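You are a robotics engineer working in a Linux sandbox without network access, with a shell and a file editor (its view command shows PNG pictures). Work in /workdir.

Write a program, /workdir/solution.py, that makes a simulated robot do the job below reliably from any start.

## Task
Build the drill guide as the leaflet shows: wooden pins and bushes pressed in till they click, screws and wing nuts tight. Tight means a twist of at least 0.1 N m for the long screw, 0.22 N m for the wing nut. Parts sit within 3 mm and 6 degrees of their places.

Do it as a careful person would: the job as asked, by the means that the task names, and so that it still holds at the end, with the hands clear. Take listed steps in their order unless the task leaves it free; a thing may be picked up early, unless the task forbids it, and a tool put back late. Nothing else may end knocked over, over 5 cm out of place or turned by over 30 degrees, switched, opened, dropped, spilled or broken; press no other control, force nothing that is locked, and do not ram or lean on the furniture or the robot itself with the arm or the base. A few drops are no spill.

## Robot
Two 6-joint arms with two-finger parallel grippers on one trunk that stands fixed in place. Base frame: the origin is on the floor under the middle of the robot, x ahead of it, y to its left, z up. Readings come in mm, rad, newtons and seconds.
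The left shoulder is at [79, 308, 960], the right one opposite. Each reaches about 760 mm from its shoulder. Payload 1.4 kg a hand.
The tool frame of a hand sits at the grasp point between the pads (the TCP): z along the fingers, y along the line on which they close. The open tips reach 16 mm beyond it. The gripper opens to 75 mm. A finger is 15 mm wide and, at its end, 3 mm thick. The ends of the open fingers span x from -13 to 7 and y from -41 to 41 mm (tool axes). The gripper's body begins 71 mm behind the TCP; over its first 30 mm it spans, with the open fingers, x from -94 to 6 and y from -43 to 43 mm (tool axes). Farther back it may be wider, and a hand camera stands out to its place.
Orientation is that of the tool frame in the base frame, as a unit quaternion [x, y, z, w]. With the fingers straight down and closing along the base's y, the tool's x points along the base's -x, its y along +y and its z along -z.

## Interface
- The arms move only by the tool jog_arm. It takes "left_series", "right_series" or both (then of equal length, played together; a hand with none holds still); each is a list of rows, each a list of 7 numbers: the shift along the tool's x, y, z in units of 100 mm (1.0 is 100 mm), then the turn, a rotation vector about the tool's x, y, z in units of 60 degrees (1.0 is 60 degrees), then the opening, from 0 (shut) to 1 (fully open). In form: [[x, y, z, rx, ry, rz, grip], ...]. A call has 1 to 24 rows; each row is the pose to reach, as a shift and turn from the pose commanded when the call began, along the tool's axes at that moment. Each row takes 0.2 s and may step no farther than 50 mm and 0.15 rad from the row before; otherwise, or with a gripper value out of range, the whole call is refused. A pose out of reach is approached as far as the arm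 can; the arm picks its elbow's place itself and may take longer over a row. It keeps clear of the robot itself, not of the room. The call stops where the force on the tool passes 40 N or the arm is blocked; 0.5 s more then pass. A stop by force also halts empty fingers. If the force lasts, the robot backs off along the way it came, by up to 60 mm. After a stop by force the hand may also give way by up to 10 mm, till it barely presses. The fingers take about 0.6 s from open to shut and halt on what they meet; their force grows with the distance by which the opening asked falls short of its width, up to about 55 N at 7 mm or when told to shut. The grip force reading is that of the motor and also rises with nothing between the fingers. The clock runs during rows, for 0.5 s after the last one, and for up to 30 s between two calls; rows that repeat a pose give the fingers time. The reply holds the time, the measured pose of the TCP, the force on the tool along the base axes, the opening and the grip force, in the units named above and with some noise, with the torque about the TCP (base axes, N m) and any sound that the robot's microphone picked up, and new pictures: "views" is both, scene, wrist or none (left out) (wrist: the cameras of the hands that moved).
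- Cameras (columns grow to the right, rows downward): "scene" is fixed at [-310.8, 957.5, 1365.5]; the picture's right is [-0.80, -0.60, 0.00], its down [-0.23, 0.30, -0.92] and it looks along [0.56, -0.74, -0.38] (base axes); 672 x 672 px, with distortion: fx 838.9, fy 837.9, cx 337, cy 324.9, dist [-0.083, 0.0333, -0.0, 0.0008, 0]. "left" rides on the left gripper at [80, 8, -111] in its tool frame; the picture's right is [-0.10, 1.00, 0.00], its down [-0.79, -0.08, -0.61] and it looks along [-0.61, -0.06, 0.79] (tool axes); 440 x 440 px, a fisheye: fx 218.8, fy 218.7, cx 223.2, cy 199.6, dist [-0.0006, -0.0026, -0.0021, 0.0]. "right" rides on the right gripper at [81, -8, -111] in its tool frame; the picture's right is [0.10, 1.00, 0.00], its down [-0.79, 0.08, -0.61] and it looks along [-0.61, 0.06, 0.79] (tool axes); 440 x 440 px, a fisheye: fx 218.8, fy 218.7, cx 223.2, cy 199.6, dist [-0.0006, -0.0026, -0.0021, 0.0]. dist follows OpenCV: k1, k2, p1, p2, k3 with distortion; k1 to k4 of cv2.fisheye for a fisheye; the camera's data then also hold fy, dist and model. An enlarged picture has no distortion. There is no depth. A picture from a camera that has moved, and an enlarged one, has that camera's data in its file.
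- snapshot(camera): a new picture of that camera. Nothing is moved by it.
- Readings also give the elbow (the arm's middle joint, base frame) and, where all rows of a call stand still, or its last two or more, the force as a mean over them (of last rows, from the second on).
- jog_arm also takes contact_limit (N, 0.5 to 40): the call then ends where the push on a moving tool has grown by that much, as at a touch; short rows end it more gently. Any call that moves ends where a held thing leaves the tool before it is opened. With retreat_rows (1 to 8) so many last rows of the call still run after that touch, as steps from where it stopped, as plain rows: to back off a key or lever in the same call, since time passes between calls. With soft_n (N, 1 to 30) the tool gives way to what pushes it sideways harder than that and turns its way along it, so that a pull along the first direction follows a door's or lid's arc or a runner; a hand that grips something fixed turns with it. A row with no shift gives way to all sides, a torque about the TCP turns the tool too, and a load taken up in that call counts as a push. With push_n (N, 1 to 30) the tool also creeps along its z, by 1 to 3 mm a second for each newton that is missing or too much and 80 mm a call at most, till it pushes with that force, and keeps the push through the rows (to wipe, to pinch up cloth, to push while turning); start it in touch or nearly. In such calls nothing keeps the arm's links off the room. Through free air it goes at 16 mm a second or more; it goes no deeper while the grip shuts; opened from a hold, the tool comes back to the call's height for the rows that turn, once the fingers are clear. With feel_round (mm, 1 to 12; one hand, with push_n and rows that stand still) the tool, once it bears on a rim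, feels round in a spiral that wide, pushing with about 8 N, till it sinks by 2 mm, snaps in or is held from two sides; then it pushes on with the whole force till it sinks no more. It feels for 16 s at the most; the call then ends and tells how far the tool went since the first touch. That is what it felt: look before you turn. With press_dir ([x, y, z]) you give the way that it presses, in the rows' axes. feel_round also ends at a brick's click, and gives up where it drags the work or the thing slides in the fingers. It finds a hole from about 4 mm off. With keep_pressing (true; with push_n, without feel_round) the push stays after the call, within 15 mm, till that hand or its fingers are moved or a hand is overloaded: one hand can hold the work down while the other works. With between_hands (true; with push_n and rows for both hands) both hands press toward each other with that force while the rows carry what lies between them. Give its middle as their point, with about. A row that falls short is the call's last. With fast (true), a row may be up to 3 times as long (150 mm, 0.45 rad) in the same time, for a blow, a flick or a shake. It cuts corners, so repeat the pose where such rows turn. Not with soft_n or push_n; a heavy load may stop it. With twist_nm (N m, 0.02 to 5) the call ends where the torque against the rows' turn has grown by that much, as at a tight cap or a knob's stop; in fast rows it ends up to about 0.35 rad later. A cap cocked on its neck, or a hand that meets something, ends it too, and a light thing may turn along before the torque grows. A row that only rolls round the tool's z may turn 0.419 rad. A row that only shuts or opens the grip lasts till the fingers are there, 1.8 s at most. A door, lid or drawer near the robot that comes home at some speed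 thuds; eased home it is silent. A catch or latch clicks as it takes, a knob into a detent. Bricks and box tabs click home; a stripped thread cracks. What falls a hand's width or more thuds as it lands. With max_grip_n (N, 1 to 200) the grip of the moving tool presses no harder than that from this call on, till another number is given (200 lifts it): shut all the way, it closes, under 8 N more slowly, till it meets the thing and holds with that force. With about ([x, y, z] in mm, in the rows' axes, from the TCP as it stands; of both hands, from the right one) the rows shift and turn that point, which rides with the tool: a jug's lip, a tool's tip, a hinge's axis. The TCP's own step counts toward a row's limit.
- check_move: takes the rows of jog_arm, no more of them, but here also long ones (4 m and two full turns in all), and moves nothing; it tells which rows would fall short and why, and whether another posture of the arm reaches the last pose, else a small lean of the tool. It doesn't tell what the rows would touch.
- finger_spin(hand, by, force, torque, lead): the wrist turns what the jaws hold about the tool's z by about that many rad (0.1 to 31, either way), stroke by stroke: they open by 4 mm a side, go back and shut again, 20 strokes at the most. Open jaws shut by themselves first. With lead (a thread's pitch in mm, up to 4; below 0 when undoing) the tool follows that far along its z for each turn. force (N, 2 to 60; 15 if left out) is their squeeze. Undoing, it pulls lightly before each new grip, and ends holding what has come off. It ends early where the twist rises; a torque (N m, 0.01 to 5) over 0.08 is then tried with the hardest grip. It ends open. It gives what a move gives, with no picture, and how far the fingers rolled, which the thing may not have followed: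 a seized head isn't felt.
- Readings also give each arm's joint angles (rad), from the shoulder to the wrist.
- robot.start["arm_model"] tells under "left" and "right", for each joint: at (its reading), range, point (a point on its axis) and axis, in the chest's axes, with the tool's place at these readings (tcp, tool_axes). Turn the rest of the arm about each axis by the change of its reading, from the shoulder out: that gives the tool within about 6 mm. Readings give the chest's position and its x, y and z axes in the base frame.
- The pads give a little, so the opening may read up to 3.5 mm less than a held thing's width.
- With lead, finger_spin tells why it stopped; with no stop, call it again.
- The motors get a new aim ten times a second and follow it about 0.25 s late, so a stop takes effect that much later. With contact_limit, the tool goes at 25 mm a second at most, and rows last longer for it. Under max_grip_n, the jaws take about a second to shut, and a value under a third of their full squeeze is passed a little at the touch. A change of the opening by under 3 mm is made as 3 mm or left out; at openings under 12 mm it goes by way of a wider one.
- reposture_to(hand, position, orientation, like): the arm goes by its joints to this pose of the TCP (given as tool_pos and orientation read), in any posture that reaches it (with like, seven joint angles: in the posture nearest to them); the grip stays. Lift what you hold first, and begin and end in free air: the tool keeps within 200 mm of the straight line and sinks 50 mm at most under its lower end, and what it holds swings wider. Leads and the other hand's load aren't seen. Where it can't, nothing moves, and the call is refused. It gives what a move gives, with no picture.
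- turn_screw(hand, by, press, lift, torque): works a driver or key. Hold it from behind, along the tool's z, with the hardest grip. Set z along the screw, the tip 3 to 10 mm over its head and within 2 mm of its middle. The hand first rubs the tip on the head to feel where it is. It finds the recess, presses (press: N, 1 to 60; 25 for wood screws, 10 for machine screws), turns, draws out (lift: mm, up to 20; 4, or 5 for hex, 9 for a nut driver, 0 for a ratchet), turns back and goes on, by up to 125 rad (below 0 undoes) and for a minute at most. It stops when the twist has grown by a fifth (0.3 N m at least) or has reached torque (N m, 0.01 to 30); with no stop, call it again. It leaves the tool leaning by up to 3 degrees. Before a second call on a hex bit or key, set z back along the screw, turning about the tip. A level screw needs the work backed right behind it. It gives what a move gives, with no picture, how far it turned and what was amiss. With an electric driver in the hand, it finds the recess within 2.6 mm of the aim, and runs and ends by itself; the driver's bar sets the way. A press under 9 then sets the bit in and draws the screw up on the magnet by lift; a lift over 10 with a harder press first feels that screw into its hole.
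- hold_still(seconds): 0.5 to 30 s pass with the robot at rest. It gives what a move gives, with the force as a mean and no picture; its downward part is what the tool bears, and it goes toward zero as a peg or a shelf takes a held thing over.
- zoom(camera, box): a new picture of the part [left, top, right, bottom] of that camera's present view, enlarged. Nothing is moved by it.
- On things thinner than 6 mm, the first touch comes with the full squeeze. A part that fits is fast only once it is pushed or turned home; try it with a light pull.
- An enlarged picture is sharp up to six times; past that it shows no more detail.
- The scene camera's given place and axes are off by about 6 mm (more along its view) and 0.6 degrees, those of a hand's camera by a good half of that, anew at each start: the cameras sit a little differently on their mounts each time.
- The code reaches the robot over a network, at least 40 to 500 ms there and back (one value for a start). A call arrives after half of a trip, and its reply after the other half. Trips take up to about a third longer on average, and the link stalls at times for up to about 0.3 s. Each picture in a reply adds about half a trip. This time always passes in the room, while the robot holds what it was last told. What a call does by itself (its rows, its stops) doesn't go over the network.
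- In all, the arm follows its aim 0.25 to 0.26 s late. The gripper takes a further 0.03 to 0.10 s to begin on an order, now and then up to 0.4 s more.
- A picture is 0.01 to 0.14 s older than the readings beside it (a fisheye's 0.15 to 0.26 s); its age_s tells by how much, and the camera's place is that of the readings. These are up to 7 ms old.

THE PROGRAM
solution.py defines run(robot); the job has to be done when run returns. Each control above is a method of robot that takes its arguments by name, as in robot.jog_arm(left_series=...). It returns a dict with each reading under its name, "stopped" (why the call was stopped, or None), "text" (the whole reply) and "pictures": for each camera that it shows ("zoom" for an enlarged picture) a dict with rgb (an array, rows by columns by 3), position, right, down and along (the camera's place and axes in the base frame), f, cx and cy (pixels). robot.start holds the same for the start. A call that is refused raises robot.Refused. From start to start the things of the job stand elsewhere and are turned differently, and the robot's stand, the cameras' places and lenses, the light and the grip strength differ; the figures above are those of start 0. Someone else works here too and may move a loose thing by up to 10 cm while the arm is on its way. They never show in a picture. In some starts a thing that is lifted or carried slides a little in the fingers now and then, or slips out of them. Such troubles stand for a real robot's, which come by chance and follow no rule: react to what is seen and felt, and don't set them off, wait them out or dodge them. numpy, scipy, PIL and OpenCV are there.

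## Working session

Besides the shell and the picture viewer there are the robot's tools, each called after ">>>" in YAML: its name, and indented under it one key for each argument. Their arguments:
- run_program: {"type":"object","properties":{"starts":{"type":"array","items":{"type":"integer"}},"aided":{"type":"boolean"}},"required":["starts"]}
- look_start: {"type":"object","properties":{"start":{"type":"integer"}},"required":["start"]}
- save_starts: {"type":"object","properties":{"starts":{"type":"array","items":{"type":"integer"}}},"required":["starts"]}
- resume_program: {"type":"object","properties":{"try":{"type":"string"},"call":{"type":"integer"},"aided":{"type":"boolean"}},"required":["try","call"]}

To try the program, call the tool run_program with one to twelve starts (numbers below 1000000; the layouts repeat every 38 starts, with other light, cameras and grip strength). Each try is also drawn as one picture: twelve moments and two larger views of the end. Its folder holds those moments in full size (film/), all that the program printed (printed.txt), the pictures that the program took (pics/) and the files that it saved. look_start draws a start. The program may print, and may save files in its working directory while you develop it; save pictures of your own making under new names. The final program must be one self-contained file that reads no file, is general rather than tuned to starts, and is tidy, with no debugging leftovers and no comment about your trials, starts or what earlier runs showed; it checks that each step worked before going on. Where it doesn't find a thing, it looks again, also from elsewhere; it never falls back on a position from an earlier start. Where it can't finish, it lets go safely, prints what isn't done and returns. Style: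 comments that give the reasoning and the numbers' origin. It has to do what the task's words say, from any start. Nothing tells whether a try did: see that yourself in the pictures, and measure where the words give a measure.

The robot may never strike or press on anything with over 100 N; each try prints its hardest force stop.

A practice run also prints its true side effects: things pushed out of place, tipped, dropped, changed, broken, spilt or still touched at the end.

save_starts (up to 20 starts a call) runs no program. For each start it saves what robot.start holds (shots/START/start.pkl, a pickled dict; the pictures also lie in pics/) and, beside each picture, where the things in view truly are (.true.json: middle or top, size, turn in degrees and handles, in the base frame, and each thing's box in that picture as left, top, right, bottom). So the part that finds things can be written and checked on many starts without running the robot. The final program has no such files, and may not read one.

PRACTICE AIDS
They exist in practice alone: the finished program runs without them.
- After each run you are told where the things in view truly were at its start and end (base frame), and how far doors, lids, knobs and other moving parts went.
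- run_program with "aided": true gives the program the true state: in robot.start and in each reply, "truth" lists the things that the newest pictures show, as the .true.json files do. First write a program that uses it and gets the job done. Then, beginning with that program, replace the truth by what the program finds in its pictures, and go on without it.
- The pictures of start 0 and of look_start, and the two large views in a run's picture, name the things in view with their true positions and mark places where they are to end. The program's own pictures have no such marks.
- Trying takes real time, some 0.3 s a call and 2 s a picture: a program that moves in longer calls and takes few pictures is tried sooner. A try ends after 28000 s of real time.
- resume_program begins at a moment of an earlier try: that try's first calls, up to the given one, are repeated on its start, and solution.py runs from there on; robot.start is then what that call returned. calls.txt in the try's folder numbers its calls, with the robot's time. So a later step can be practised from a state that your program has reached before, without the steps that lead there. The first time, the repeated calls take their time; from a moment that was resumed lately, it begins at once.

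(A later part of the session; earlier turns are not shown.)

```bash
cd /workdir && cat src/70_handling.py src/75_seating.py
```

```text
# ======================================================================================
# Taking and putting
# ======================================================================================

HOVER = 22.0  # mm over a grasp: the fingers do not hide the part yet
TIP = np.array([2.0, 0, 17])  # in the tool's frame: what touches first at a usual lean
SURE = 0.33  # the bare mat bears a part's edges out to 0.25 at the most
SURE_SLAB = 0.48  # the mat's edge and grain can pass for the long sides of a slab
SLABS = ("board", "fence", "plate")


def slab_fit(solid, T, views, cover=(), reach=3.0, pivot=None):
    return fit(solid, T, views, freedom((3 * X, 3 * Y, 0.4 * Z), (0.02 * Z,)), reach, cover, pivot)


def look_at(cell, arm, thing):
    """Updates a part's pose from close by. False where it is not there."""
    if thing.kind in SLABS:
        view, cover = arm.snapshot(), neighbours(cell, thing, thing.middle)
        guesses = [thing.pose @ flat_pose(0, 0, 0, yaw) for yaw in np.radians((-3, -1.5, 0, 1.5, 3))]
        T = search(thing.solid, guesses, [view], grid(8, 1.5), cover, most=200)[0]
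        T, support = slab_fit(thing.solid, T, [view], cover)
    else:
        view = arm.close_up(place(thing.pose, thing.solid.corners), 12)
        T, support = recognise(cell, thing.kind, thing.middle, [view], view_grid(view, thing.middle, 9, 0.8, 0.55), thing)
    note("look", thing.kind, (view, thing.solid, T), support, place(T, thing.solid.middle) - thing.middle, tilt_of(T))
    found = support > (SURE_SLAB if thing.kind in ("fence", "plate") else SURE)
    if found:
        cell.move(thing, nearest_alike(thing.kind, T, thing.pose))
    return found


def come_down(arm, goal, floor):
    """Lowers the open hand to a grasp. Where a pad has to meet the part very low, it feels for the floor."""
    arm.follow(arm.line(shifted(goal, 4 * Z), 6))
    arm.trim(shifted(goal, 4 * Z), up=4.5)
    room = place(goal, finger_points(arm.opening))[:, 2].min() - floor
    pad = place(goal, 12 * Z)[2] - abs(goal[2, 1]) * arm.opening
    lower(arm, goal, room + 4 if pad - floor < 6.5 else 0, 1.8)
    if arm.bearing() - arm.free < 1.8:
        arm.trim(goal, 1.5, 1.8)
    elif np.hypot(*(goal - arm.pose())[:2, 3]) > 2:  # leaning fingers skid forward as they touch
        level = arm.pose()[2, 3] - goal[2, 3] + 0.7
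        arm.relax()
        arm.trim(shifted(goal, level * Z), 1.5, 1.5, 3)


def lower(arm, goal, depth, most, touching=False):
    """Goes down past `goal` by up to `depth`, holding its x and y, till something bears `most` N.

    Returns how far below the goal the tool has come. Unless it may be touching already, its
    first readings tell what force is read with nothing borne.
    """
    readings = [arm.bearing()]
    for _ in range(30):
        if not touching:
            arm.free = np.median(readings[:3])
        miss, load = goal[:3, 3] - arm.pose()[:3, 3], readings[-1] - arm.free
        sunk = miss[2] - FLEX * max(load, 0)
        note("lower", miss, load)
        if sunk > depth - 0.7 or load > most:
            break
        across = np.clip(miss * (0.7, 0.7, 0), -2, 2)
        # In free air a step of the aim goes straight down; in touch it has to be a straight force.
        stopped = (arm.nudge(push=min(1.5 + load / 3, 0.7 + most - load), wait=1) if load > 1.8
                   else arm.nudge(across - Z * min(depth - sunk + 0.5, 3.0 if sunk < 3 else 5.0), wait=1))
        if stopped:
            raise Trouble(f"the {arm.name} hand was stopped on its way down: {stopped}")
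        readings.append(arm.bearing())
    return sunk


def take(cell, thing, grasp):
    """Takes a part with a planned grasp. False where the part turns out to lie otherwise."""
    arm, expected = grasp.arm, thing.pose
    cell.travel(arm, shifted(grasp.pose, HOVER * Z), grasp.opening)
    if not look_at(cell, arm, thing):
        raise Lost(thing, "is not where it was seen")
    goal = thing.pose @ inverse(expected) @ grasp.pose
    if gap(goal, grasp.pose)[0] > 8 or gap(goal, grasp.pose)[1] > 0.12 or np.isinf(cramp(cell.obstacles(thing), arm, shifted(goal, 1.5 * Z), arm.opening)):
        return False
    come_down(arm, goal, floor_at(cell, thing.middle[None], thing)[0])
    before = arm.pose()
    # Shut in two steps, the fingers do not flick away a part that they have caught badly.
    width = arm.grip(grasp.width - 6)
    if arm.opening and width > grasp.width - 4:
        width = arm.grip(0)
    note("grip", width, grasp.width, (inverse(goal) @ before)[:3, 3], (inverse(before) @ arm.pose())[:3, 3])
    if not grasp.width - 4 < width < grasp.width + 2.5:
        thing.failures += 1
        let_go(cell, arm, grasp.opening)
        return False
    # The pads centre the part; along and across them it is where the hand came to rest.
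    arm.held, arm.hold = thing, pose((inverse(blend(before, arm.pose(), 0.5)) @ goal)[:3, 3] * (1, 0, 1)) @ grasp.hold
    arm.span, arm.taken_from = width, goal @ grasp.hold
    arm.rise(26)
    return True


def let_go(cell, arm, opening):
    """Opens the fingers and gets clear. If one is under the part, it is first drawn out like a spatula."""
    arm.relax()
    under = abs(arm.pose()[2, 1]) > 0.7
    arm.grip(arm.width() + 6 if under else opening)
    if arm.held:
        arm.held.pose, arm.held = arm.pose() @ arm.hold, None
    if under:
        arm.follow([shifted(arm.pose(), unit(arm.pose()[:3, 2] * (1, 1, 0)) * -way) for way in range(4, 25, 4)])
    arm.rise(HOVER - 2)


def put_down(cell, arm, target, opening):
    """Sets the held part down on a level top, by touch. One that has slipped may hang lower than is known."""
    thing = arm.held
    doubt = 14 * thing.lost
    cell.travel(arm, shifted(target @ inverse(arm.hold), (10 + doubt) * Z))
    if not thing.lost:
        look_in_hand(arm, arm.snapshot() if thing.kind in SLABS else arm.close_up(place(arm.pose() @ arm.hold, thing.solid.corners), 12))
    goal = target @ inverse(arm.hold)
    arm.follow(arm.line(shifted(goal, (4 + doubt) * Z), 3))
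    lower(arm, goal, 10 + doubt, 2.2 + WEIGHTS.get(thing.kind, 0))
    let_go(cell, arm, opening)
    if thing.kind in RIGHTS_ITSELF and tilt_of(thing.pose) < 35:
        thing.pose = swung(thing.pose, thing.pose[:3, 3], unit(np.cross(thing.pose[:3, 2], Z)) * np.radians(tilt_of(thing.pose)))
    thing.pose = let_down(cell, thing.kind, thing.pose, thing)


def look_in_hand(arm, view, afresh=True):
    """Updates the hold from a picture.

    afresh: the part has been carried, so it may have slid down or turned between the pads.
    """
    solid, T = arm.held.solid, view.tool @ arm.hold
    closing, pad = view.tool[:3, 1], place(view.tool, 11 * Z)
    level = unit(np.cross(closing, Z))
    # Seen end on, a part hardly shows its tilt: fit after fit would let that drift if it were left as free.
    shifts, tilt = ((2 * Z, 2.5 * unit(pad - view.eye)), 0.015) if afresh else ((), 0.004)
    free = freedom((*shifts, 0.6 * level, 0.5 * closing), (tilt * closing, tilt * level, 0.02 * Z))
    guesses = [(T, 0)]
    if afresh:
        # Of the slides between the pads that look alike, the likeliest: 3 mm up or down are as likely as 1.4 mm level.
        upward = unit(np.cross(place(T, solid.middle) - view.eye, closing))
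        slide = 3 ** 2 * upward[2] * Z + 1.4 ** 2 * (upward @ level) * level
        slides = np.array([up * slide / np.sqrt(slide @ upward) + side * closing
                           for up in np.arange(-2.4, 2.5, 0.16) for side in (-1, -0.5, 0, 0.5, 1)])
        guesses += [(search(solid, [swung(T, pad, closing * angle)], [view], slides, most=200)[0], 0.02 + 0.6 * abs(angle))
                    for angle in (0, -0.06, 0.06, -0.13, 0.13)]
    fits = [(*fit(solid, guess, [view], free, 1.2 if afresh else 0.6, pivot=pad), doubt) for guess, doubt in guesses]
    T, support, _ = max(fits, key=lambda result: result[1] - result[2])
    note("in hand", arm.held.kind, (view, solid, T), support, (T - view.tool @ arm.hold)[:3, 3], np.degrees(turn_vector(inverse(arm.hold) @ inverse(view.tool) @ T)))
    if support < 0.25:
        raise Lost(arm.held, "does not sit in the fingers as it was taken")
    arm.hold = inverse(view.tool) @ T


# ======================================================================================
# Setting a part into its seat
# ======================================================================================

class Seat:
    """Where a part belongs, in the board's frame.

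    travel: how far it goes down after it has met the rim of its hole, or the top of its peg.
    caught: from that depth on it cannot tip out any more. early: how much sooner than at the
    bottom the hand may let go.
    """

    def __init__(self, kind, position, travel, caught, early, push=6):
        self.kind, self.local, self.travel, self.caught, self.early = kind, pose(position), travel, caught, early
        self.push, self.entered, self.depth = push, 3.5 if kind in SLABS else 1.3, travel - early + 2

    def poses(self, cell):
        """All poses in which the part is right."""
        T = cell.board.pose @ self.local
        return T @ SPINS if self.kind in ROUND or self.kind == "wing nut" else np.array(flips(self.kind, T))

    def places(self, cell, thing):
        return Places(cell, thing, self.poses(cell), early=self.early,
                      measure=turning_strain if self.kind == "wing nut" else fine_strain)


# The leaflet's steps 2 to 10, in its order.
SEATS = ([Seat("pin", (40, y, 9), 12, 5, 2, 14) for y in (48, -48)]
         + [Seat("fence", (40, 0, 21), 32, 8, 1, 8), Seat("plate", (30, 0, 41), 12, 5, 1, 9)]
         + [Seat("screw", (40, y, 15), 38, 8, 24) for y in (80, -80)]
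         + [Seat("red bush" if i % 2 else "blue bush", (17, 96 - 32 * i, 43), 10, 5, 0) for i in range(7)]
         + [Seat("stop block", (-0.4, y, 21), 29, 6, 1) for y in (155, -155)]
         + [Seat("washer", (0, y, 41), 9, 3, 4) for y in (155, -155)]
         + [Seat("wing nut", (0, y, 43), 7, 1.5, 3) for y in (155, -155)]
         + [Seat("index pin", (41, 0, 43), 10, 4, 2)])
ON_PLATE = ("screw", "blue bush", "red bush", "index pin")


def sight_work(cell, kind, views, point, reach=7.0):
    """Fits what a part of this kind is set onto; the whole work is moved with it.

    Only what is rigid with the part's seat is fitted; all else just hides things.
    Its height is left as it is: the arm knows that better than a picture's scale tells it.
    Returns how well the pictures bear the fit out.
    """
    rigid = ("plate",) if kind in ON_PLATE else ("board", "pin", "fence")
    members = [thing for thing in cell.things if thing.kind in rigid and (thing.seat or thing.kind == "board")]
    solid = Solid.joined([(thing.solid, inverse(members[0].pose) @ thing.pose) for thing in members])
    solid.middle = place(inverse(members[0].pose), point)
    arm = views[0].arm
    if arm.held:
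        arm.held.pose = views[0].tool @ arm.hold
    cover = [(thing.solid, thing.pose) for thing in cell.things if thing not in members
             and np.linalg.norm(thing.middle - point) < thing.solid.radius + 90]
    T = search(solid, [members[0].pose], views, view_grid(views[-1], point, reach, reach / 8, 0), cover, most=200)[0]
    T, support = fit(solid, T, views, freedom((3 * X, 3 * Y), (0.012 * Z,)), max(reach / 4, 0.8), cover)
    note("work", kind, (views[-1], solid, T), support, place(T, solid.middle) - point, np.degrees(heading(T[:3, 0])))
    if support > 0.45:
        cell.move(members[0], T)
    return support


class Setting:
    """A held part on its way into its seat, where it is to lie in the pose `target`."""

    SPOTS = grid(4, 0.4)

    def __init__(self, cell, arm, seat, target):
        self.cell, self.arm, self.seat, self.thing = cell, arm, seat, arm.held
        self.board = cell.board
        self.local = inverse(self.board.pose) @ target
        self.touch = 2.2 + WEIGHTS.get(seat.kind, 0)  # N
        self.felt = np.zeros(3)  # by so much a touch has shown the pictures to be off
        self.tried = np.zeros((0, 3))  # where, beside the hole as it is seen, the part has come down
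        self.lead = 0.5 * unit((target[:3, 3] - arm.base()) * (1, 1, 0))  # how far from its aim it lands

    def entry(self):
        """The part's pose where it meets the rim of its hole, or the top of its peg."""
        return shifted(self.board.pose @ self.local, self.seat.travel * Z)

    def mouth(self):
        """The tool's pose for that."""
        return shifted(self.entry() @ inverse(self.arm.hold), self.felt)

    def likeliest_spot(self):
        """The hole is within some 1.5 mm of where it is seen, and mostly takes a part that lands within 1 mm."""
        def near(points):
            return np.exp(-0.5 * ((self.SPOTS[:, None] - points) ** 2).sum(-1))

        belief = np.exp(-0.5 * (self.SPOTS ** 2).sum(1) / 1.5 ** 2) * (1 - 0.8 * near(self.tried)).prod(1)
        return self.SPOTS[(near(self.SPOTS) @ belief).argmax()]

    def picture(self):
        return self.arm.close_up(place(self.arm.pose() @ self.arm.hold, self.thing.solid.corners), 16)

    def first_look(self, offset):
        self.cell.travel(self.arm, shifted(self.mouth(), offset))
        views = [self.arm.snapshot()] + ([] if self.thing.kind in SLABS else [self.picture()])
        look_in_hand(self.arm, views[-1])
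        if sight_work(self.cell, self.thing.kind, views, self.entry()[:3, 3]) < 0.6 and seek_work(self.cell, views[:1]) > 8:
            raise Trouble("the board is not where it was seen")

    def feel_level(self):
        """Sets the part down beside its seat, to learn where along the camera's ray it is held.

        One camera cannot tell a part that is lower from one that is nearer; a touch can.
        """
        arm, obstacles = self.arm, self.cell.obstacles()
        # Only across the ray is the part's place sure enough for it to miss the hole.
        across = unit(np.cross((self.entry() - self.mouth() @ arm.eye())[:3, 3], Z))
        aside = max(6 * across, -6 * across, key=lambda v: obstacles.around(arm, shifted(self.mouth(), v), arm.width()))
        self.first_look(14 * Z + aside)
        beside = shifted(self.mouth(), aside)
        arm.follow(arm.line(shifted(beside, 6 * Z), 6))
        arm.trim(shifted(beside, 6 * Z), 1.5, 5)
        depth = lower(arm, beside, 10, self.touch)
        ray = (beside @ arm.hold - beside @ arm.eye())[:3, 3]
        note("felt", depth, arm.bearing() - arm.free)
        if depth < -7:
            raise Lost(self.thing, "touches sooner than it could as it was taken")
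        self.felt = self.felt - ray / ray[2] * depth

    def try_mouth(self, spot):
        """Comes down on the seat from just above. Returns where it lands, and how deep it goes at a light touch."""
        arm = self.arm
        if self.thing.kind in SLABS:
            # A slab would hide the pins, so it is looked at on their near side.
            self.first_look(12 * Z - 42 * self.board.pose[:3, 0])
            arm.follow(arm.line(shifted(self.mouth(), 8 * Z), 8))
        else:
            arm.follow([shifted(arm.pose(), 4 * Z), shifted(self.mouth(), 4 * Z)])
            view = self.picture()
            look_in_hand(arm, view, afresh=False)
            sight_work(self.cell, self.thing.kind, [view], self.entry()[:3, 3], 3)
        aim = shifted(self.mouth(), spot - self.lead)
        arm.trim(shifted(aim, 4 * Z), 0.7, 5, 3)
        depth = lower(arm, aim, self.seat.depth, self.touch)
        landed = (arm.pose() - self.mouth())[:3, 3] * (1, 1, 0)
        note("hop", (arm.pose() - self.mouth())[:3, 3], depth, spot, self.lead)
        self.tried = np.vstack([self.tried, landed])
        self.lead = np.clip(self.lead + 0.6 * (landed - spot), -2.5, 2.5)
        return shifted(self.mouth(), landed), depth

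    def catch_thread(self):
        """Turns a nut on the stud's end under a light push, then tries it with a light pull."""
        arm, start, obstacles = self.arm, self.arm.pose(), self.cell.obstacles()
        stroke = [swung(start, (start @ arm.hold)[:3, 3], -Z * np.radians(STEP * i)) for i in range(24)]
        stroke[1:] = itertools.takewhile(lambda T: arm.slack(T) > 0.05 and obstacles.around(arm, T, 40) > 0, stroke[1:])
        arm.send([arm.aim_for(T, push=3) for T in stroke], twist_nm=0.4)
        end = arm.pose()
        arm.follow([shifted(end, height * Z) for height in (3, 6, 9)])  # 9 mm pull with about 3 N
        note("caught", len(stroke), (end - start)[:3, 3], (arm.pose() - end)[:3, 3], arm.bearing() - arm.free, (self.picture(),))
        if arm.pose()[2, 3] < end[2, 3] + 4:
            arm.follow([end])
            return True
        arm.follow([shifted(T, 9 * Z) for T in stroke[::-1]])
        return False

    def set_in(self):
        """Returns whether the part has gone in so far that it cannot tip out.

        The arm is too soft to slide a part to its hole (it sticks, then jumps), so each try
        comes from above.
        """
        if self.thing.kind not in SLABS:
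            self.feel_level()
        for attempt in range(6):
            hole, depth = self.try_mouth(self.likeliest_spot() if attempt else np.zeros(3))
            if self.thing.kind == "wing nut":
                if self.catch_thread():
                    return True
                continue
            if depth > self.seat.entered:
                depth = lower(self.arm, hole, self.seat.depth, self.seat.push, touching=True)
                note("pushed", (self.arm.pose() - self.mouth())[:3, 3], depth, (self.picture(),))
            if self.seat.entered < depth < self.seat.caught:
                self.arm.wiggle(5, 9)
                depth = lower(self.arm, hole, self.seat.depth, self.seat.push, touching=True)
                note("wiggled", (self.arm.pose() - self.mouth())[:3, 3], depth, (self.picture(),))
            if depth > self.seat.caught:
                return True
        self.arm.rise(12)
        return False


def reach_for(cell, point, tip, opening, *without, onward=0 * Z):
    """The arm, and its pose, that most easily puts a point of the tool on a point of the bench and moves on from there."""
    obstacles, best = cell.obstacles(*without), (np.inf, None, None)
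    axes = [hand_axes(yaw, lean) for yaw in range(-120, 121, 15) for lean in range(-15, 61, 5)]
    tools = np.array([pose(point - R @ tip, R) for R in axes])
    for arm in cell.arms:
        costs = (strain(arm, tools) + strain(arm, pose(onward) @ tools)) / 2
        for i in np.argsort(costs)[:60]:
            if costs[i] < best[0]:
                best = min(best, (costs[i] + cramp(obstacles, arm, tools[i], opening), arm, tools[i]), key=lambda b: b[0])
    if best[1] is None:
        raise Trouble(f"no hand gets at the place {point.round()}")
    return best[1:]


def measure(cell, arm, thing):
    """How high (mm) a part stands over its seat, and how well the picture shows it there."""
    board, seat = cell.board, thing.seat
    local = inverse(board.pose) @ nearest_alike(thing.kind, board.pose @ seat.local, thing.pose)
    view = arm.snapshot() if thing.kind in SLABS else arm.close_up(place(board.pose @ local, thing.solid.corners), 14)
    sight_work(cell, thing.kind, [view], place(board.pose @ local, seat.travel * Z))
    home, cover = board.pose @ local, neighbours(cell, thing, thing.middle)
    turns = np.radians(np.arange(-90, 90, 7.5) if thing.kind == "wing nut" else [0])
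    T = search(thing.solid, [home @ flat_pose(0, 0, 0, yaw) for yaw in turns], [view], np.outer(np.arange(-2, seat.travel + 1, 0.4), Z), cover, most=200)[0]
    free = freedom((3 * Z, 0.3 * X, 0.3 * Y), (0.02 * X, 0.02 * Y, 0.05 * Z))
    T, support = fit(thing.solid, T, [view], free, 1, cover, pivot=home[:3, 3] + seat.travel * Z)
    note("high", thing.kind, (view, thing.solid, T), support, (T - home)[:3, 3])
    if support > SURE:
        thing.pose = T
    return (thing.pose - home)[2, 3], support


def press(cell, thing, force):
    """Presses on a part's top with the fingertips, till it clicks or bears `force`. Returns its height then."""
    # The tips stand either side of a bush's bore and of a stud.
    opening, tip = {"blue bush": 9, "red bush": 9, "stop block": 14, "washer": 14}.get(thing.kind, 0), TIP

    def top():
        return place(thing.pose, thing.solid.high[2] * Z)

    arm, T = reach_for(cell, top(), tip, opening, thing)
    cell.travel(arm, shifted(T, 12 * Z), 24)
    measure(cell, arm, thing)
    arm.grip(opening)
    T = shifted(T, top() - place(T, tip))
    arm.follow(arm.line(shifted(T, 3 * Z), 4))
    arm.trim(shifted(T, 3 * Z), 1.0, 5)
    lower(arm, T, 8, 2.2)
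    arm.heard = ""
    for _ in range(16):
        load = arm.bearing() - arm.free
        note("push", (arm.pose() - T)[:3, 3], load)
        # The robot stops a push at 40 N, but a quarter of a second late: a last quick step gets past that.
        step = force + 1.5 - load if load > 28 else min(4, force + 1.5 - load)
        if "snap" in arm.heard or load > force or arm.nudge(push=step, rows=2, wait=0):
            break
    note("pressed", (arm.close_up([top(), top() - 20 * Z], 16),))
    arm.follow([blend(arm.pose(), shifted(T, 12 * Z), share) for share in (0.3, 0.6, 1)])
    arm.grip(24)
    thing.clicked = "snap" in arm.heard
    return measure(cell, arm, thing)[0]
```

```bash
cd /workdir && cat src/78_turning.py src/80_staging.py src/85_board.py
```

```text
# ======================================================================================
# Turning screws and nuts
# ======================================================================================

STEP = 7.5  # degrees of a stroke per row: half a turn is one call


def stroke_for(cell, thing, centre, opening, span, tip=TIP):
    """The arm and the tool poses of an easy clockwise stroke of the fingertips round a point.

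    The more the hand leans, the farther it reaches, but the less of its pads is on the part.
    """
    obstacles, best = cell.obstacles(thing), (-np.inf, None, None)
    for arm, lean in itertools.product(cell.arms, (10, 16, 22, 28)):
        tools = np.array([pose(centre - R @ tip, R) for R in (hand_axes(yaw, lean) for yaw in np.arange(200, -200, -STEP))])
        slacks = arm.slack(tools)
        free = [slack > 0.08 and obstacles.around(arm, shifted(T, 3 * Z), opening) > 0.2 for T, slack in zip(tools, slacks)]
        for first in range(len(tools)):
            count = min((free[first:] + [False]).index(False), round(span / STEP) + 1)
            worth = count - lean + 10 * min(slacks[first:first + count].min(initial=1), 0.3)
            if count > 5 and worth > best[0]:
                best = worth, arm, tools[first:first + count]
    if best[1] is None:
        raise Trouble(f"no hand can turn the {thing.kind}")
    return best[1:]


def pivot_of(start, end):
    """The upright axis round which one pose has turned into another."""
    motion = end @ inverse(start)
    return np.r_[np.linalg.solve(np.eye(2) - motion[:2, :2], motion[:2, 3] + motion[:2, 2] * start[2, 3]), 0]


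def tighten_screw(cell, thing):
    """Turns a screw by its head, with the fingertips on the plate, till it will go no farther.

    The pads slip on the head at about 0.14 N m. That is over the twist that is asked and
    does the thread no harm, so the screw is tight once strokes meet 0.1 N m near their start.
    """
    under_head = place(cell.board.pose @ thing.seat.local, 38 * Z)
    arm, tools = stroke_for(cell, thing, under_head, 20, 160)
    cell.travel(arm, shifted(tools[0], 20 * Z), 24)
    measure(cell, arm, thing)
    axis = place(cell.board.pose @ thing.seat.local, 38 * Z)
    tools = pose(axis - under_head) @ tools
    arm.opening = 20
    arm.follow(arm.line(shifted(tools[0], 7 * Z), 5))
    arm.trim(shifted(tools[0], 7 * Z), up=4)
    tools = pose(-Z * lower(arm, tools[0], 5, 1.8)) @ tools
    drift, stops = np.zeros(3), 0
    for _ in range(26):  # the thread takes six turns
        pressed = pose(drift - 1.5 * Z) @ tools
        if arm.grip(0) < 2:
            break
        start = arm.pose()
        stopped = arm.follow(pressed[1:], wait=0, twist_nm=0.1)
        reached = int(np.argmin([gap(arm.pose(), T)[1] for T in tools]))
        note("stroke", arm.width(), reached, drift, (start - tools[0])[:3, 3], (arm.pose() - tools[reached])[:3, 3], arm.bearing(), bool(stopped))
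        if arm.width() < 2:
            break
        stops = stops + 1 if stopped and reached < 6 and arm.width() > 8 else 0  # the head reads 9.3 mm
        if stopped:
            arm.follow(pressed[reached:reached + 4])
        elif reached > 11:  # the head has led the hand round its true axis
            drift = np.clip(drift + 0.6 * (pivot_of(start, arm.pose()) - axis * (1, 1, 0) - drift), -3, 3)
        if stops == 3:
            break
        arm.grip(20)
        first = shifted(tools[0], drift)
        arm.follow([*(pose(drift - 1.5 * Z) @ tools)[reached:0:-2], shifted(first, -1.5 * Z)], fast=True)
        arm.trim(first, 1.5, 9, 2)
        if arm.pose()[2, 3] > first[2, 3] + 1:
            lower(arm, first, 0.5, 1.8)
    arm.grip(20)
    arm.rise(20)
    return stops == 3 and measure(cell, arm, thing)[0] < 2


def tighten_nut(cell, thing):
    """Turns a wing nut down till it takes about 0.45 N m, twice what is asked.

    The fingers shut on the hub and drive the wings with their edges, which they meet 25 degrees
    past square. Where the hand cannot go back so far, shutting them turns the nut on by itself.
    """
    board, tip = cell.board, np.array([-1.0, 0, 17])
    centre = place(board.pose @ thing.seat.local, 5 * Z)
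    arm, tools = stroke_for(cell, thing, centre, 48, 180, tip)
    span, first = STEP * (len(tools) - 1), shifted(tools[0], -centre)

    def tool(angle, height):
        axis = place(board.pose @ thing.seat.local, (5 + height) * Z)
        return swung(shifted(first, axis), axis, -Z * np.radians(angle))

    def sweep(start, end, height):
        return [tool(angle, height) for angle in np.linspace(start, end, int(np.ceil(abs(end - start) / STEP)) + 2)[1:]]

    def turned(T):
        return (np.degrees(heading(first[:3, 1]) - heading(T[:3, 1])) + 90) % 360 - 90

    cell.travel(arm, tool(0, 26), 50)
    for _ in range(20):  # the thread takes five turns
        height, support = measure(cell, arm, thing)
        if support < SURE:
            raise Trouble("the wing nut does not show on its stud")
        angle = np.clip((turned(thing.pose) + 110 + 45) % 180 - 45, 0, span)
        arm.follow(sweep(0, angle, height + 5))
        arm.trim(tool(angle, height), 1.2, 2, 3)
        width = arm.grip(0)
        arm.follow(sweep(angle, span, height - 0.5), wait=1, twist_nm=0.3)
        start = angle  # DEV
        angle = turned(arm.pose())
        while arm.twist() < 0.58 and angle < span - 3:  # the roll joint's friction is 0.1 N m of that
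            angle += 6
            arm.follow([tool(angle, height - 0.5)])
        tight = arm.twist() >= 0.58
        note("stroke", height, support, start, width, angle, (arm.pose() - tool(angle, height))[:3, 3], arm.bearing(), arm.twist(), arm.read("ft_torque")[2], arm.width())
        arm.follow([arm.pose()])
        arm.grip(50)
        if tight:
            break
        arm.follow(sweep(turned(arm.pose()), 0, height + 8)[::-2][::-1], fast=True)
    arm.rise(26)
    return tight and measure(cell, arm, thing)[0] < 2


# ======================================================================================
# Getting a part into a hand that can build it in
# ======================================================================================

# Tilts (degrees) from which a part settles upright when it is let go: at most 60 % of what would tip it.
RIGHTS_ITSELF = {"wing nut": (0, -14, 14, -28, 28), "blue bush": (0, -7, 7), "red bush": (0, -7, 7)}


def free_spots(cell, thing):
    """Places for a small part on the mat or on the board's near strip, and how crowded or risky each is."""
    board = cell.board
    pieces = [place(other.pose, part) for other in cell.things if other is not thing for part in other.solid.parts
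              if part is not board.solid.parts[0]] + FURNITURE + cell.lane
    on_mat = block(np.arange(MAT_X[0] + 45, 600, 25), np.arange(MAT_Y[0] + 60, MAT_Y[1] - 30, 25), (MAT,))
    on_board = place(board.pose, block((-38,), np.arange(-100, 101, 25), (21,)))
    rooms = read_plan(distance_plan(pieces + board.pieces), on_mat), read_plan(distance_plan(pieces), on_board)
    points, room = np.vstack([on_mat, on_board]), np.concatenate(rooms) - thing.solid.radius
    brink = np.maximum(1 - (points[:, 0] - MAT_X[0]) / 100, 0)  # what rolls off the table is gone for good
    return points[room > 8], (2 * np.maximum(1 - room / 40, 0) ** 2 + 4 * brink ** 2)[room > 8]


def upright_stands(cell, thing, seat):
    """Places where a part may stand and wait, each costed by how easily it then gets to its seat."""
    points, crowding = free_spots(cell, thing)
    goal = seat.poses(cell)[:1, :3, 3]
    costs = crowding + np.min([ease(arm, points) + ease(arm, goal, fine_strain) for arm in cell.arms], 0)
    good = np.argsort(costs)[:60]
    poses, totals = [], []
    for tilt, yaw in itertools.product(RIGHTS_ITSELF.get(thing.kind, (0,)), range(0, 360, 30)):
        T = resting(cell, thing.kind, points[0], tilt, yaw, thing)
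        poses += [shifted(T, point - points[0]) for point in points[good]]
        totals += list(costs[good] + abs(tilt) / 12)
    return Places(cell, thing, poses, totals, early=1.5 * (thing.kind == "wing nut"))


def lying_stands(cell, thing, places):
    """Places where a part may lie and wait, each costed by the grasp that then takes it to `places`.

    Its heading matters: a block has to end square to the fence, and a part that is to end
    upright has to be taken with the hand leaning far over.
    """
    points, crowding = free_spots(cell, thing)
    shape = resting(cell, thing.kind, Z * TABLE, {"screw": 86, "stop block": 0}.get(thing.kind, 90), 0, thing)
    moves = np.array([flat_pose(*(point - Z * TABLE), yaw) for point in points for yaw in np.arange(24) * np.pi / 12])
    tools, parts, widths, costs = candidates(Thing(thing.kind, shape), (0,))
    usable = np.nonzero((costs < 0.7) & (lowest_of_hand(tools, widths) > TABLE + 0.3))[0]
    onward = []
    for arm in cell.arms:
        holds = [(i, inverse(tools[i]) @ parts[i]) for i in usable]
        holds.sort(key=lambda pair: costs[pair[0]] + places.bounds(arm, pair[1]).min())
        options = ((arm, i, costs[i] + places.best(arm, hold, widths[i] + 6)[0]) for i, hold in holds[:80])
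        onward += itertools.islice((option for option in options if np.isfinite(option[2])), 8)
    if not onward:
        return None
    totals = np.array([np.where(places.obstacles.under_body(moves @ tools[i]), cost + strain(arm, moves @ tools[i]), np.inf)
                       for arm, i, cost in onward]) + np.repeat(crowding, 24)
    fetching = np.min([ease(arm, points) + ease(arm, thing.middle[None]) for arm in cell.arms], 0)
    good = np.argsort(totals.min(0) + np.repeat(fetching, 24))[:500]

    def later(n):
        k = good[n // 2]
        arm, i, _ = onward[totals[:, k].argmin()]
        return cramp(places.obstacles, arm, moves[k] @ tools[i], widths[i] + 10)

    # Rolled over it lies the same, but can be put there from another hold.
    poses = [moves[k] @ shape @ flat_pose(0, 0, 0, roll) for k in good for roll in (0, np.pi)]
    return Places(cell, thing, poses, np.repeat(totals.min(0)[good], 2), later=later)


def stands_aside(cell, thing, lying, early=2):
    """Places for a part that is only to be out of the way: upright if that can be, else as in the pose `lying`."""
    points, crowding = free_spots(cell, thing)
    costs = crowding + np.min([ease(arm, points) + ease(arm, thing.middle[None]) for arm in cell.arms], 0)
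    good, poses, totals = np.argsort(costs)[:25], [], []
    upright = [] if thing.kind in ("pin", "screw") else [(np.eye(4), 0)]
    for (T, cost), spin in itertools.product(upright + [(lying, 3)], SPINS[::2]):
        T = let_down(cell, thing.kind, pose(points[0], spin[:3, :3] @ T[:3, :3]) @ pose(-thing.solid.middle), thing)
        poses += [shifted(T, point - points[0]) for point in points[good]]
        totals += list(costs[good] + cost)
    return Places(cell, thing, poses, totals, early=early)


def set_aside(cell, arm):
    """Puts the held part down wherever its hold allows, if need be from a few mm up. A slab goes back to where it lay."""
    thing, target = arm.held, None
    thing.pose = arm.pose() @ arm.hold
    for early in (2, 8, 20):
        if target is None and thing.kind not in SLABS:
            target = stands_aside(cell, thing, arm.taken_from, early).best(arm, arm.hold, arm.width() + 6)[1]
    try:
        put_down(cell, arm, arm.taken_from if target is None else target, arm.width() + 10)
    except NoWay:  # then it is left on whatever is below it
        lower(arm, arm.pose(), 140, 2.2 + WEIGHTS.get(thing.kind, 0))
        let_go(cell, arm, arm.width() + 10)
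        thing.lost = True


def move_to(cell, thing, places):
    """Takes a part and puts it down in one of the places. False where no hand can do that."""
    for _ in range(6):
        grasp = choose_grasp(cell, thing, places) or choose_grasp(cell, thing, places, SKEWS)
        if grasp is None:
            return False
        if take(cell, thing, grasp):
            put_down(cell, grasp.arm, places.best(grasp.arm, grasp.hold, grasp.width + 6)[1], grasp.width + 10)
            thing.failures = 0
            if not look_at(cell, grasp.arm, thing):
                raise Lost(thing, "does not lie as it was put down")
            return True
    raise Trouble(f"the {thing.kind} could not be taken")


def free_up(cell, thing):
    """For a part that cannot be got any farther: moves it as it lies, or else a neighbour that hems it in."""
    room = distance_plan(thing.pieces)
    near = sorted((other for other in cell.loose() if read_plan(room, other.middle) < 70), key=lambda other: read_plan(room, other.middle))
    for other in near:
        if move_to(cell, other, stands_aside(cell, other, other.pose)):
            break


def plan(cell, thing, seat, moves, skews=(0,)):
    """The next move of a part: a grasp, its places, and whether they are the seat. None if there is none.

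    moves: how often it has been put down already. Each time makes another one less welcome.
    """
    options, bother = [], 2.5 + 3 * moves - 2 * thing.failures

    def consider(places, extra, last=False):
        grasp = places and choose_grasp(cell, thing, places, skews)
        if grasp:
            options.append((grasp.cost + extra, grasp, places, last))

    def wanting(level):
        return not options or min(option[0] for option in options) > level

    places = seat.places(cell, thing)
    consider(places, 0, last=True)
    if thing.kind not in SLABS + ("screw", "stop block") and wanting(bother):
        places = upright_stands(cell, thing, seat)
        consider(places, bother)
        bother += 2.5
    if thing.kind not in SLABS + ("washer",) and wanting(bother + 5):
        consider(lying_stands(cell, thing, places), bother)
    note("plan", thing.kind, thing.middle, round(tilt_of(thing.pose)), [(round(float(o[0]), 1), o[1].arm.name[0], round(lean_of(o[1].pose)), o[3]) for o in options])
    return min(options, key=lambda option: option[0])[1:] if options else None


def deliver(cell, thing, seat):
    """Brings a part, by as many moves as it takes, into the fingers that will set it in.

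    Returns that arm, and the pose in which it can best set the part in.
    """
    moves = 0
    for _ in range(12):
        step = plan(cell, thing, seat, moves) or plan(cell, thing, seat, moves, SKEWS)
        if step is None:
            free_up(cell, thing)
            step = plan(cell, thing, seat, moves)
        if step is None:
            thing.failures += 1
            raise Trouble(f"no hand gets the {thing.kind} at {thing.middle.round()} to its seat")
        grasp, places, last = step
        if take(cell, thing, grasp):
            arm = grasp.arm
            target = places.best(arm, arm.hold, grasp.width + 6)[1] if last else None
            if target is None:
                target = places.best(arm, grasp.hold, grasp.width + 6)[1]
            if last:
                return arm, target
            put_down(cell, arm, target, grasp.width + 12)
            moves, thing.failures = moves + 1, 0
    raise Trouble(f"the {thing.kind} could not be taken")



# ======================================================================================
# Drawing the board into reach
# ======================================================================================

STUDS = np.array([(0, 155, 38), (0, -155, 38)], float)  # where the pads take them, in the board's frame
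FINGER_ROOM = 16.0  # mm beside a slab: for a finger, its play and the error of putting down


def beyond_reach(cell, T):
    """By how much (mm) the worst seat is beyond easy reach with the board at T.

    Up to 515 mm from its foot an arm leans its hand by under 15 degrees; to turn it by half a
    turn there, as a nut needs, it has to be nearer.
    """
    seats = place(T, [seat.local[:3, 3] for seat in SEATS])
    distances = np.min([np.hypot(*(seats - arm.base())[:, :2].T) for arm in cell.arms], 0)
    return (distances - [480 if seat.kind == "wing nut" else 515 for seat in SEATS]).max()


def work_place(cell):
    """Where the board is to stand: no nearer than it has to be, and by a way clear of racks and washers."""
    room, board = distance_plan(FURNITURE + [lathe((36, z), x=x, y=y) for x, y, z in WASHER_PLACES]), cell.board

    def clear(T):
        return all(read_plan(room, place(blend(board.pose, T, share), board.solid.skin)).min() > 12 for share in (1, 0.75, 0.5))

    poses = [flat_pose(x, y, MAT) for x in range(395, 580, 5) for y in range(-180, -30, 5)]
    return min(filter(clear, poses), default=board.pose,
               key=lambda T: max(beyond_reach(cell, T), 0) + 0.1 * gap(T, board.pose)[0])


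def towed(T, stud, point):
    """The board's pose once a stud is drawn to a point: the other end follows like a trailer's axle."""
    for hitch in np.linspace(place(T, stud), point, 12):
        T = flat_pose(0, 0, MAT, heading((hitch - place(T, stud * (1, -1, 1))) * np.sign(stud[1])) - np.pi / 2)
        T = shifted(T, (hitch - place(T, stud)) * (1, 1, 0))
    return T


def free_pull(cell, stud, goal):
    """The shift by which a stud can be drawn towards its place before the board is askew or near something."""
    board, riders = cell.board, cell.on_board()
    room = np.minimum(distance_plan([piece for thing in cell.things if thing not in riders for piece in thing.pieces]),
                      distance_plan(FURNITURE) + FINGER_ROOM - 6)
    least = min(read_plan(room, place(board.pose, board.solid.skin)).min() - 1, FINGER_ROOM)
    most = max(abs(heading(board.pose[:3, 0])), np.radians(9))
    start, shift = place(board.pose, stud), np.zeros(3)
    for point in np.linspace(start, place(goal, stud), 50):
        T = towed(board.pose, stud, point)
        if abs(heading(T[:3, 0])) > most + 0.001 or read_plan(room, place(T, board.solid.skin)).min() < least:
            break
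        shift = (point - start) * (1, 1, 0)
    return shift


def pull(cell, stud, shift):
    """Draws the board along by one of its studs."""
    board, pad = cell.board, 10 * Z
    start = place(board.pose, stud)
    arm, T = reach_for(cell, start, pad, 22, onward=shift)
    cell.travel(arm, shifted(T, 30 * Z), 22)
    if not look_at(cell, arm, board):
        raise Lost(board, "is not where it was seen")
    there = shifted(T, place(board.pose, stud) - start)
    arm.follow(arm.line(there, 5))
    arm.trim(there, 1.5, 3)
    if 4 < arm.grip(0) < 10:
        # The aim is a little high: the board's end had better hang in the fingers than be pressed on the mat.
        end = shifted(T, shift + 2 * Z)
        if not arm.follow(arm.line(end, 6)):
            arm.trim(end, 2.5, 6, 2)
        note("pulled", shift, (arm.pose() - end)[:3, 3], arm.width(), arm.read("contact_force"))
        arm.follow([shifted(arm.pose(), Z * min(T[2, 3] - arm.pose()[2, 3], 0))])
        cell.move(board, towed(board.pose, stud, place(arm.pose(), pad)))
    let_go(cell, arm, 26)
    if not look_at(cell, arm, board):
        raise Lost(board, "has not followed the hand")


def clear_away(cell, corners):
    """Takes the small parts off a stretch of the mat."""
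    room = distance_plan([corners])
    for thing in cell.loose():
        on_mat = np.vstack(thing.pieces)[:, 2].min() < MAT + 5
        if on_mat and read_plan(room, np.vstack(thing.pieces)).min() < FINGER_ROOM + 2:
            move_to(cell, thing, stands_aside(cell, thing, thing.pose))


def front_place(cell, slab, y):
    """The free place for a slab that is nearest the mat's front edge, if that gains 10 mm; else None."""
    others = [piece for other in cell.things if other.kind in SLABS and other is not slab for piece in other.pieces]
    room, half = distance_plan(others + FURNITURE), slab.solid.high[0]
    for x in np.arange(MAT_X[0] - 5 + half, slab.pieces[0][:, 0].max() - half - 10, 2):
        if read_plan(room, place(flat_pose(x, y, MAT), slab.solid.skin)).min() > FINGER_ROOM:
            return flat_pose(x, y, MAT)
    return None


def make_way(cell, goal):
    """Moves the plate or the fence out of the board's way. False where neither can give more room.

    The plate fits on the board, before the pins and best between the studs; the fence does not.
    """
    slabs = [slab for kind in ("plate", "fence") for slab in cell.all(kind) if slab not in cell.on_board()]
    options = [(slab, cell.board.pose @ pose((-39, y, 21))) for slab in slabs if slab.kind == "plate" for y in (0, -80, 80)]
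    options += [(slab, front_place(cell, slab, goal[1, 3])) for slab in slabs]
    for slab, T in options:
        if T is not None and slab_in_reach(cell, T):
            clear_away(cell, place(T, slab.solid.corners))
            if move_to(cell, slab, Places(cell, slab, flips(slab.kind, T))):
                return True
    return False


def slab_in_reach(cell, T):
    """A slab is gripped across, so the hand cannot lean forward to reach it: 510 mm ahead is the limit."""
    return T[0, 3] - np.mean([arm.base()[0] for arm in cell.arms]) < 510


def bring_board(cell):
    """Draws the board to where the hands can work on it, or as far as the fence lying before it needs.

    While the fence's seat is in reach, fence and plate are left lying: built in, they are out of the way.
    """
    board, goal = cell.board, work_place(cell)
    if beyond_reach(cell, board.pose) < max(beyond_reach(cell, goal), 0) + 20:
        return
    way = np.vstack([place(T, board.solid.corners) for T in (board.pose, goal)])
    cell.lane = [np.vstack([way, place(goal, board.solid.corners) * (0, 1, 1) + X * MAT_X[0]])]
    for _ in range(24):
        if np.linalg.norm(place(board.pose, STUDS) - place(goal, STUDS), axis=1).max() < 14:
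            break
        clear_away(cell, np.vstack([place(T, board.solid.corners) for T in (board.pose, goal)]))
        stud, shift = max(((stud, free_pull(cell, stud, goal)) for stud in STUDS), key=lambda pair: np.linalg.norm(pair[1]))
        if np.linalg.norm(shift) > 7:
            pull(cell, stud, shift)
        elif slab_in_reach(cell, board.pose @ pose((65, 0, 0))) or not make_way(cell, goal):
            break
```

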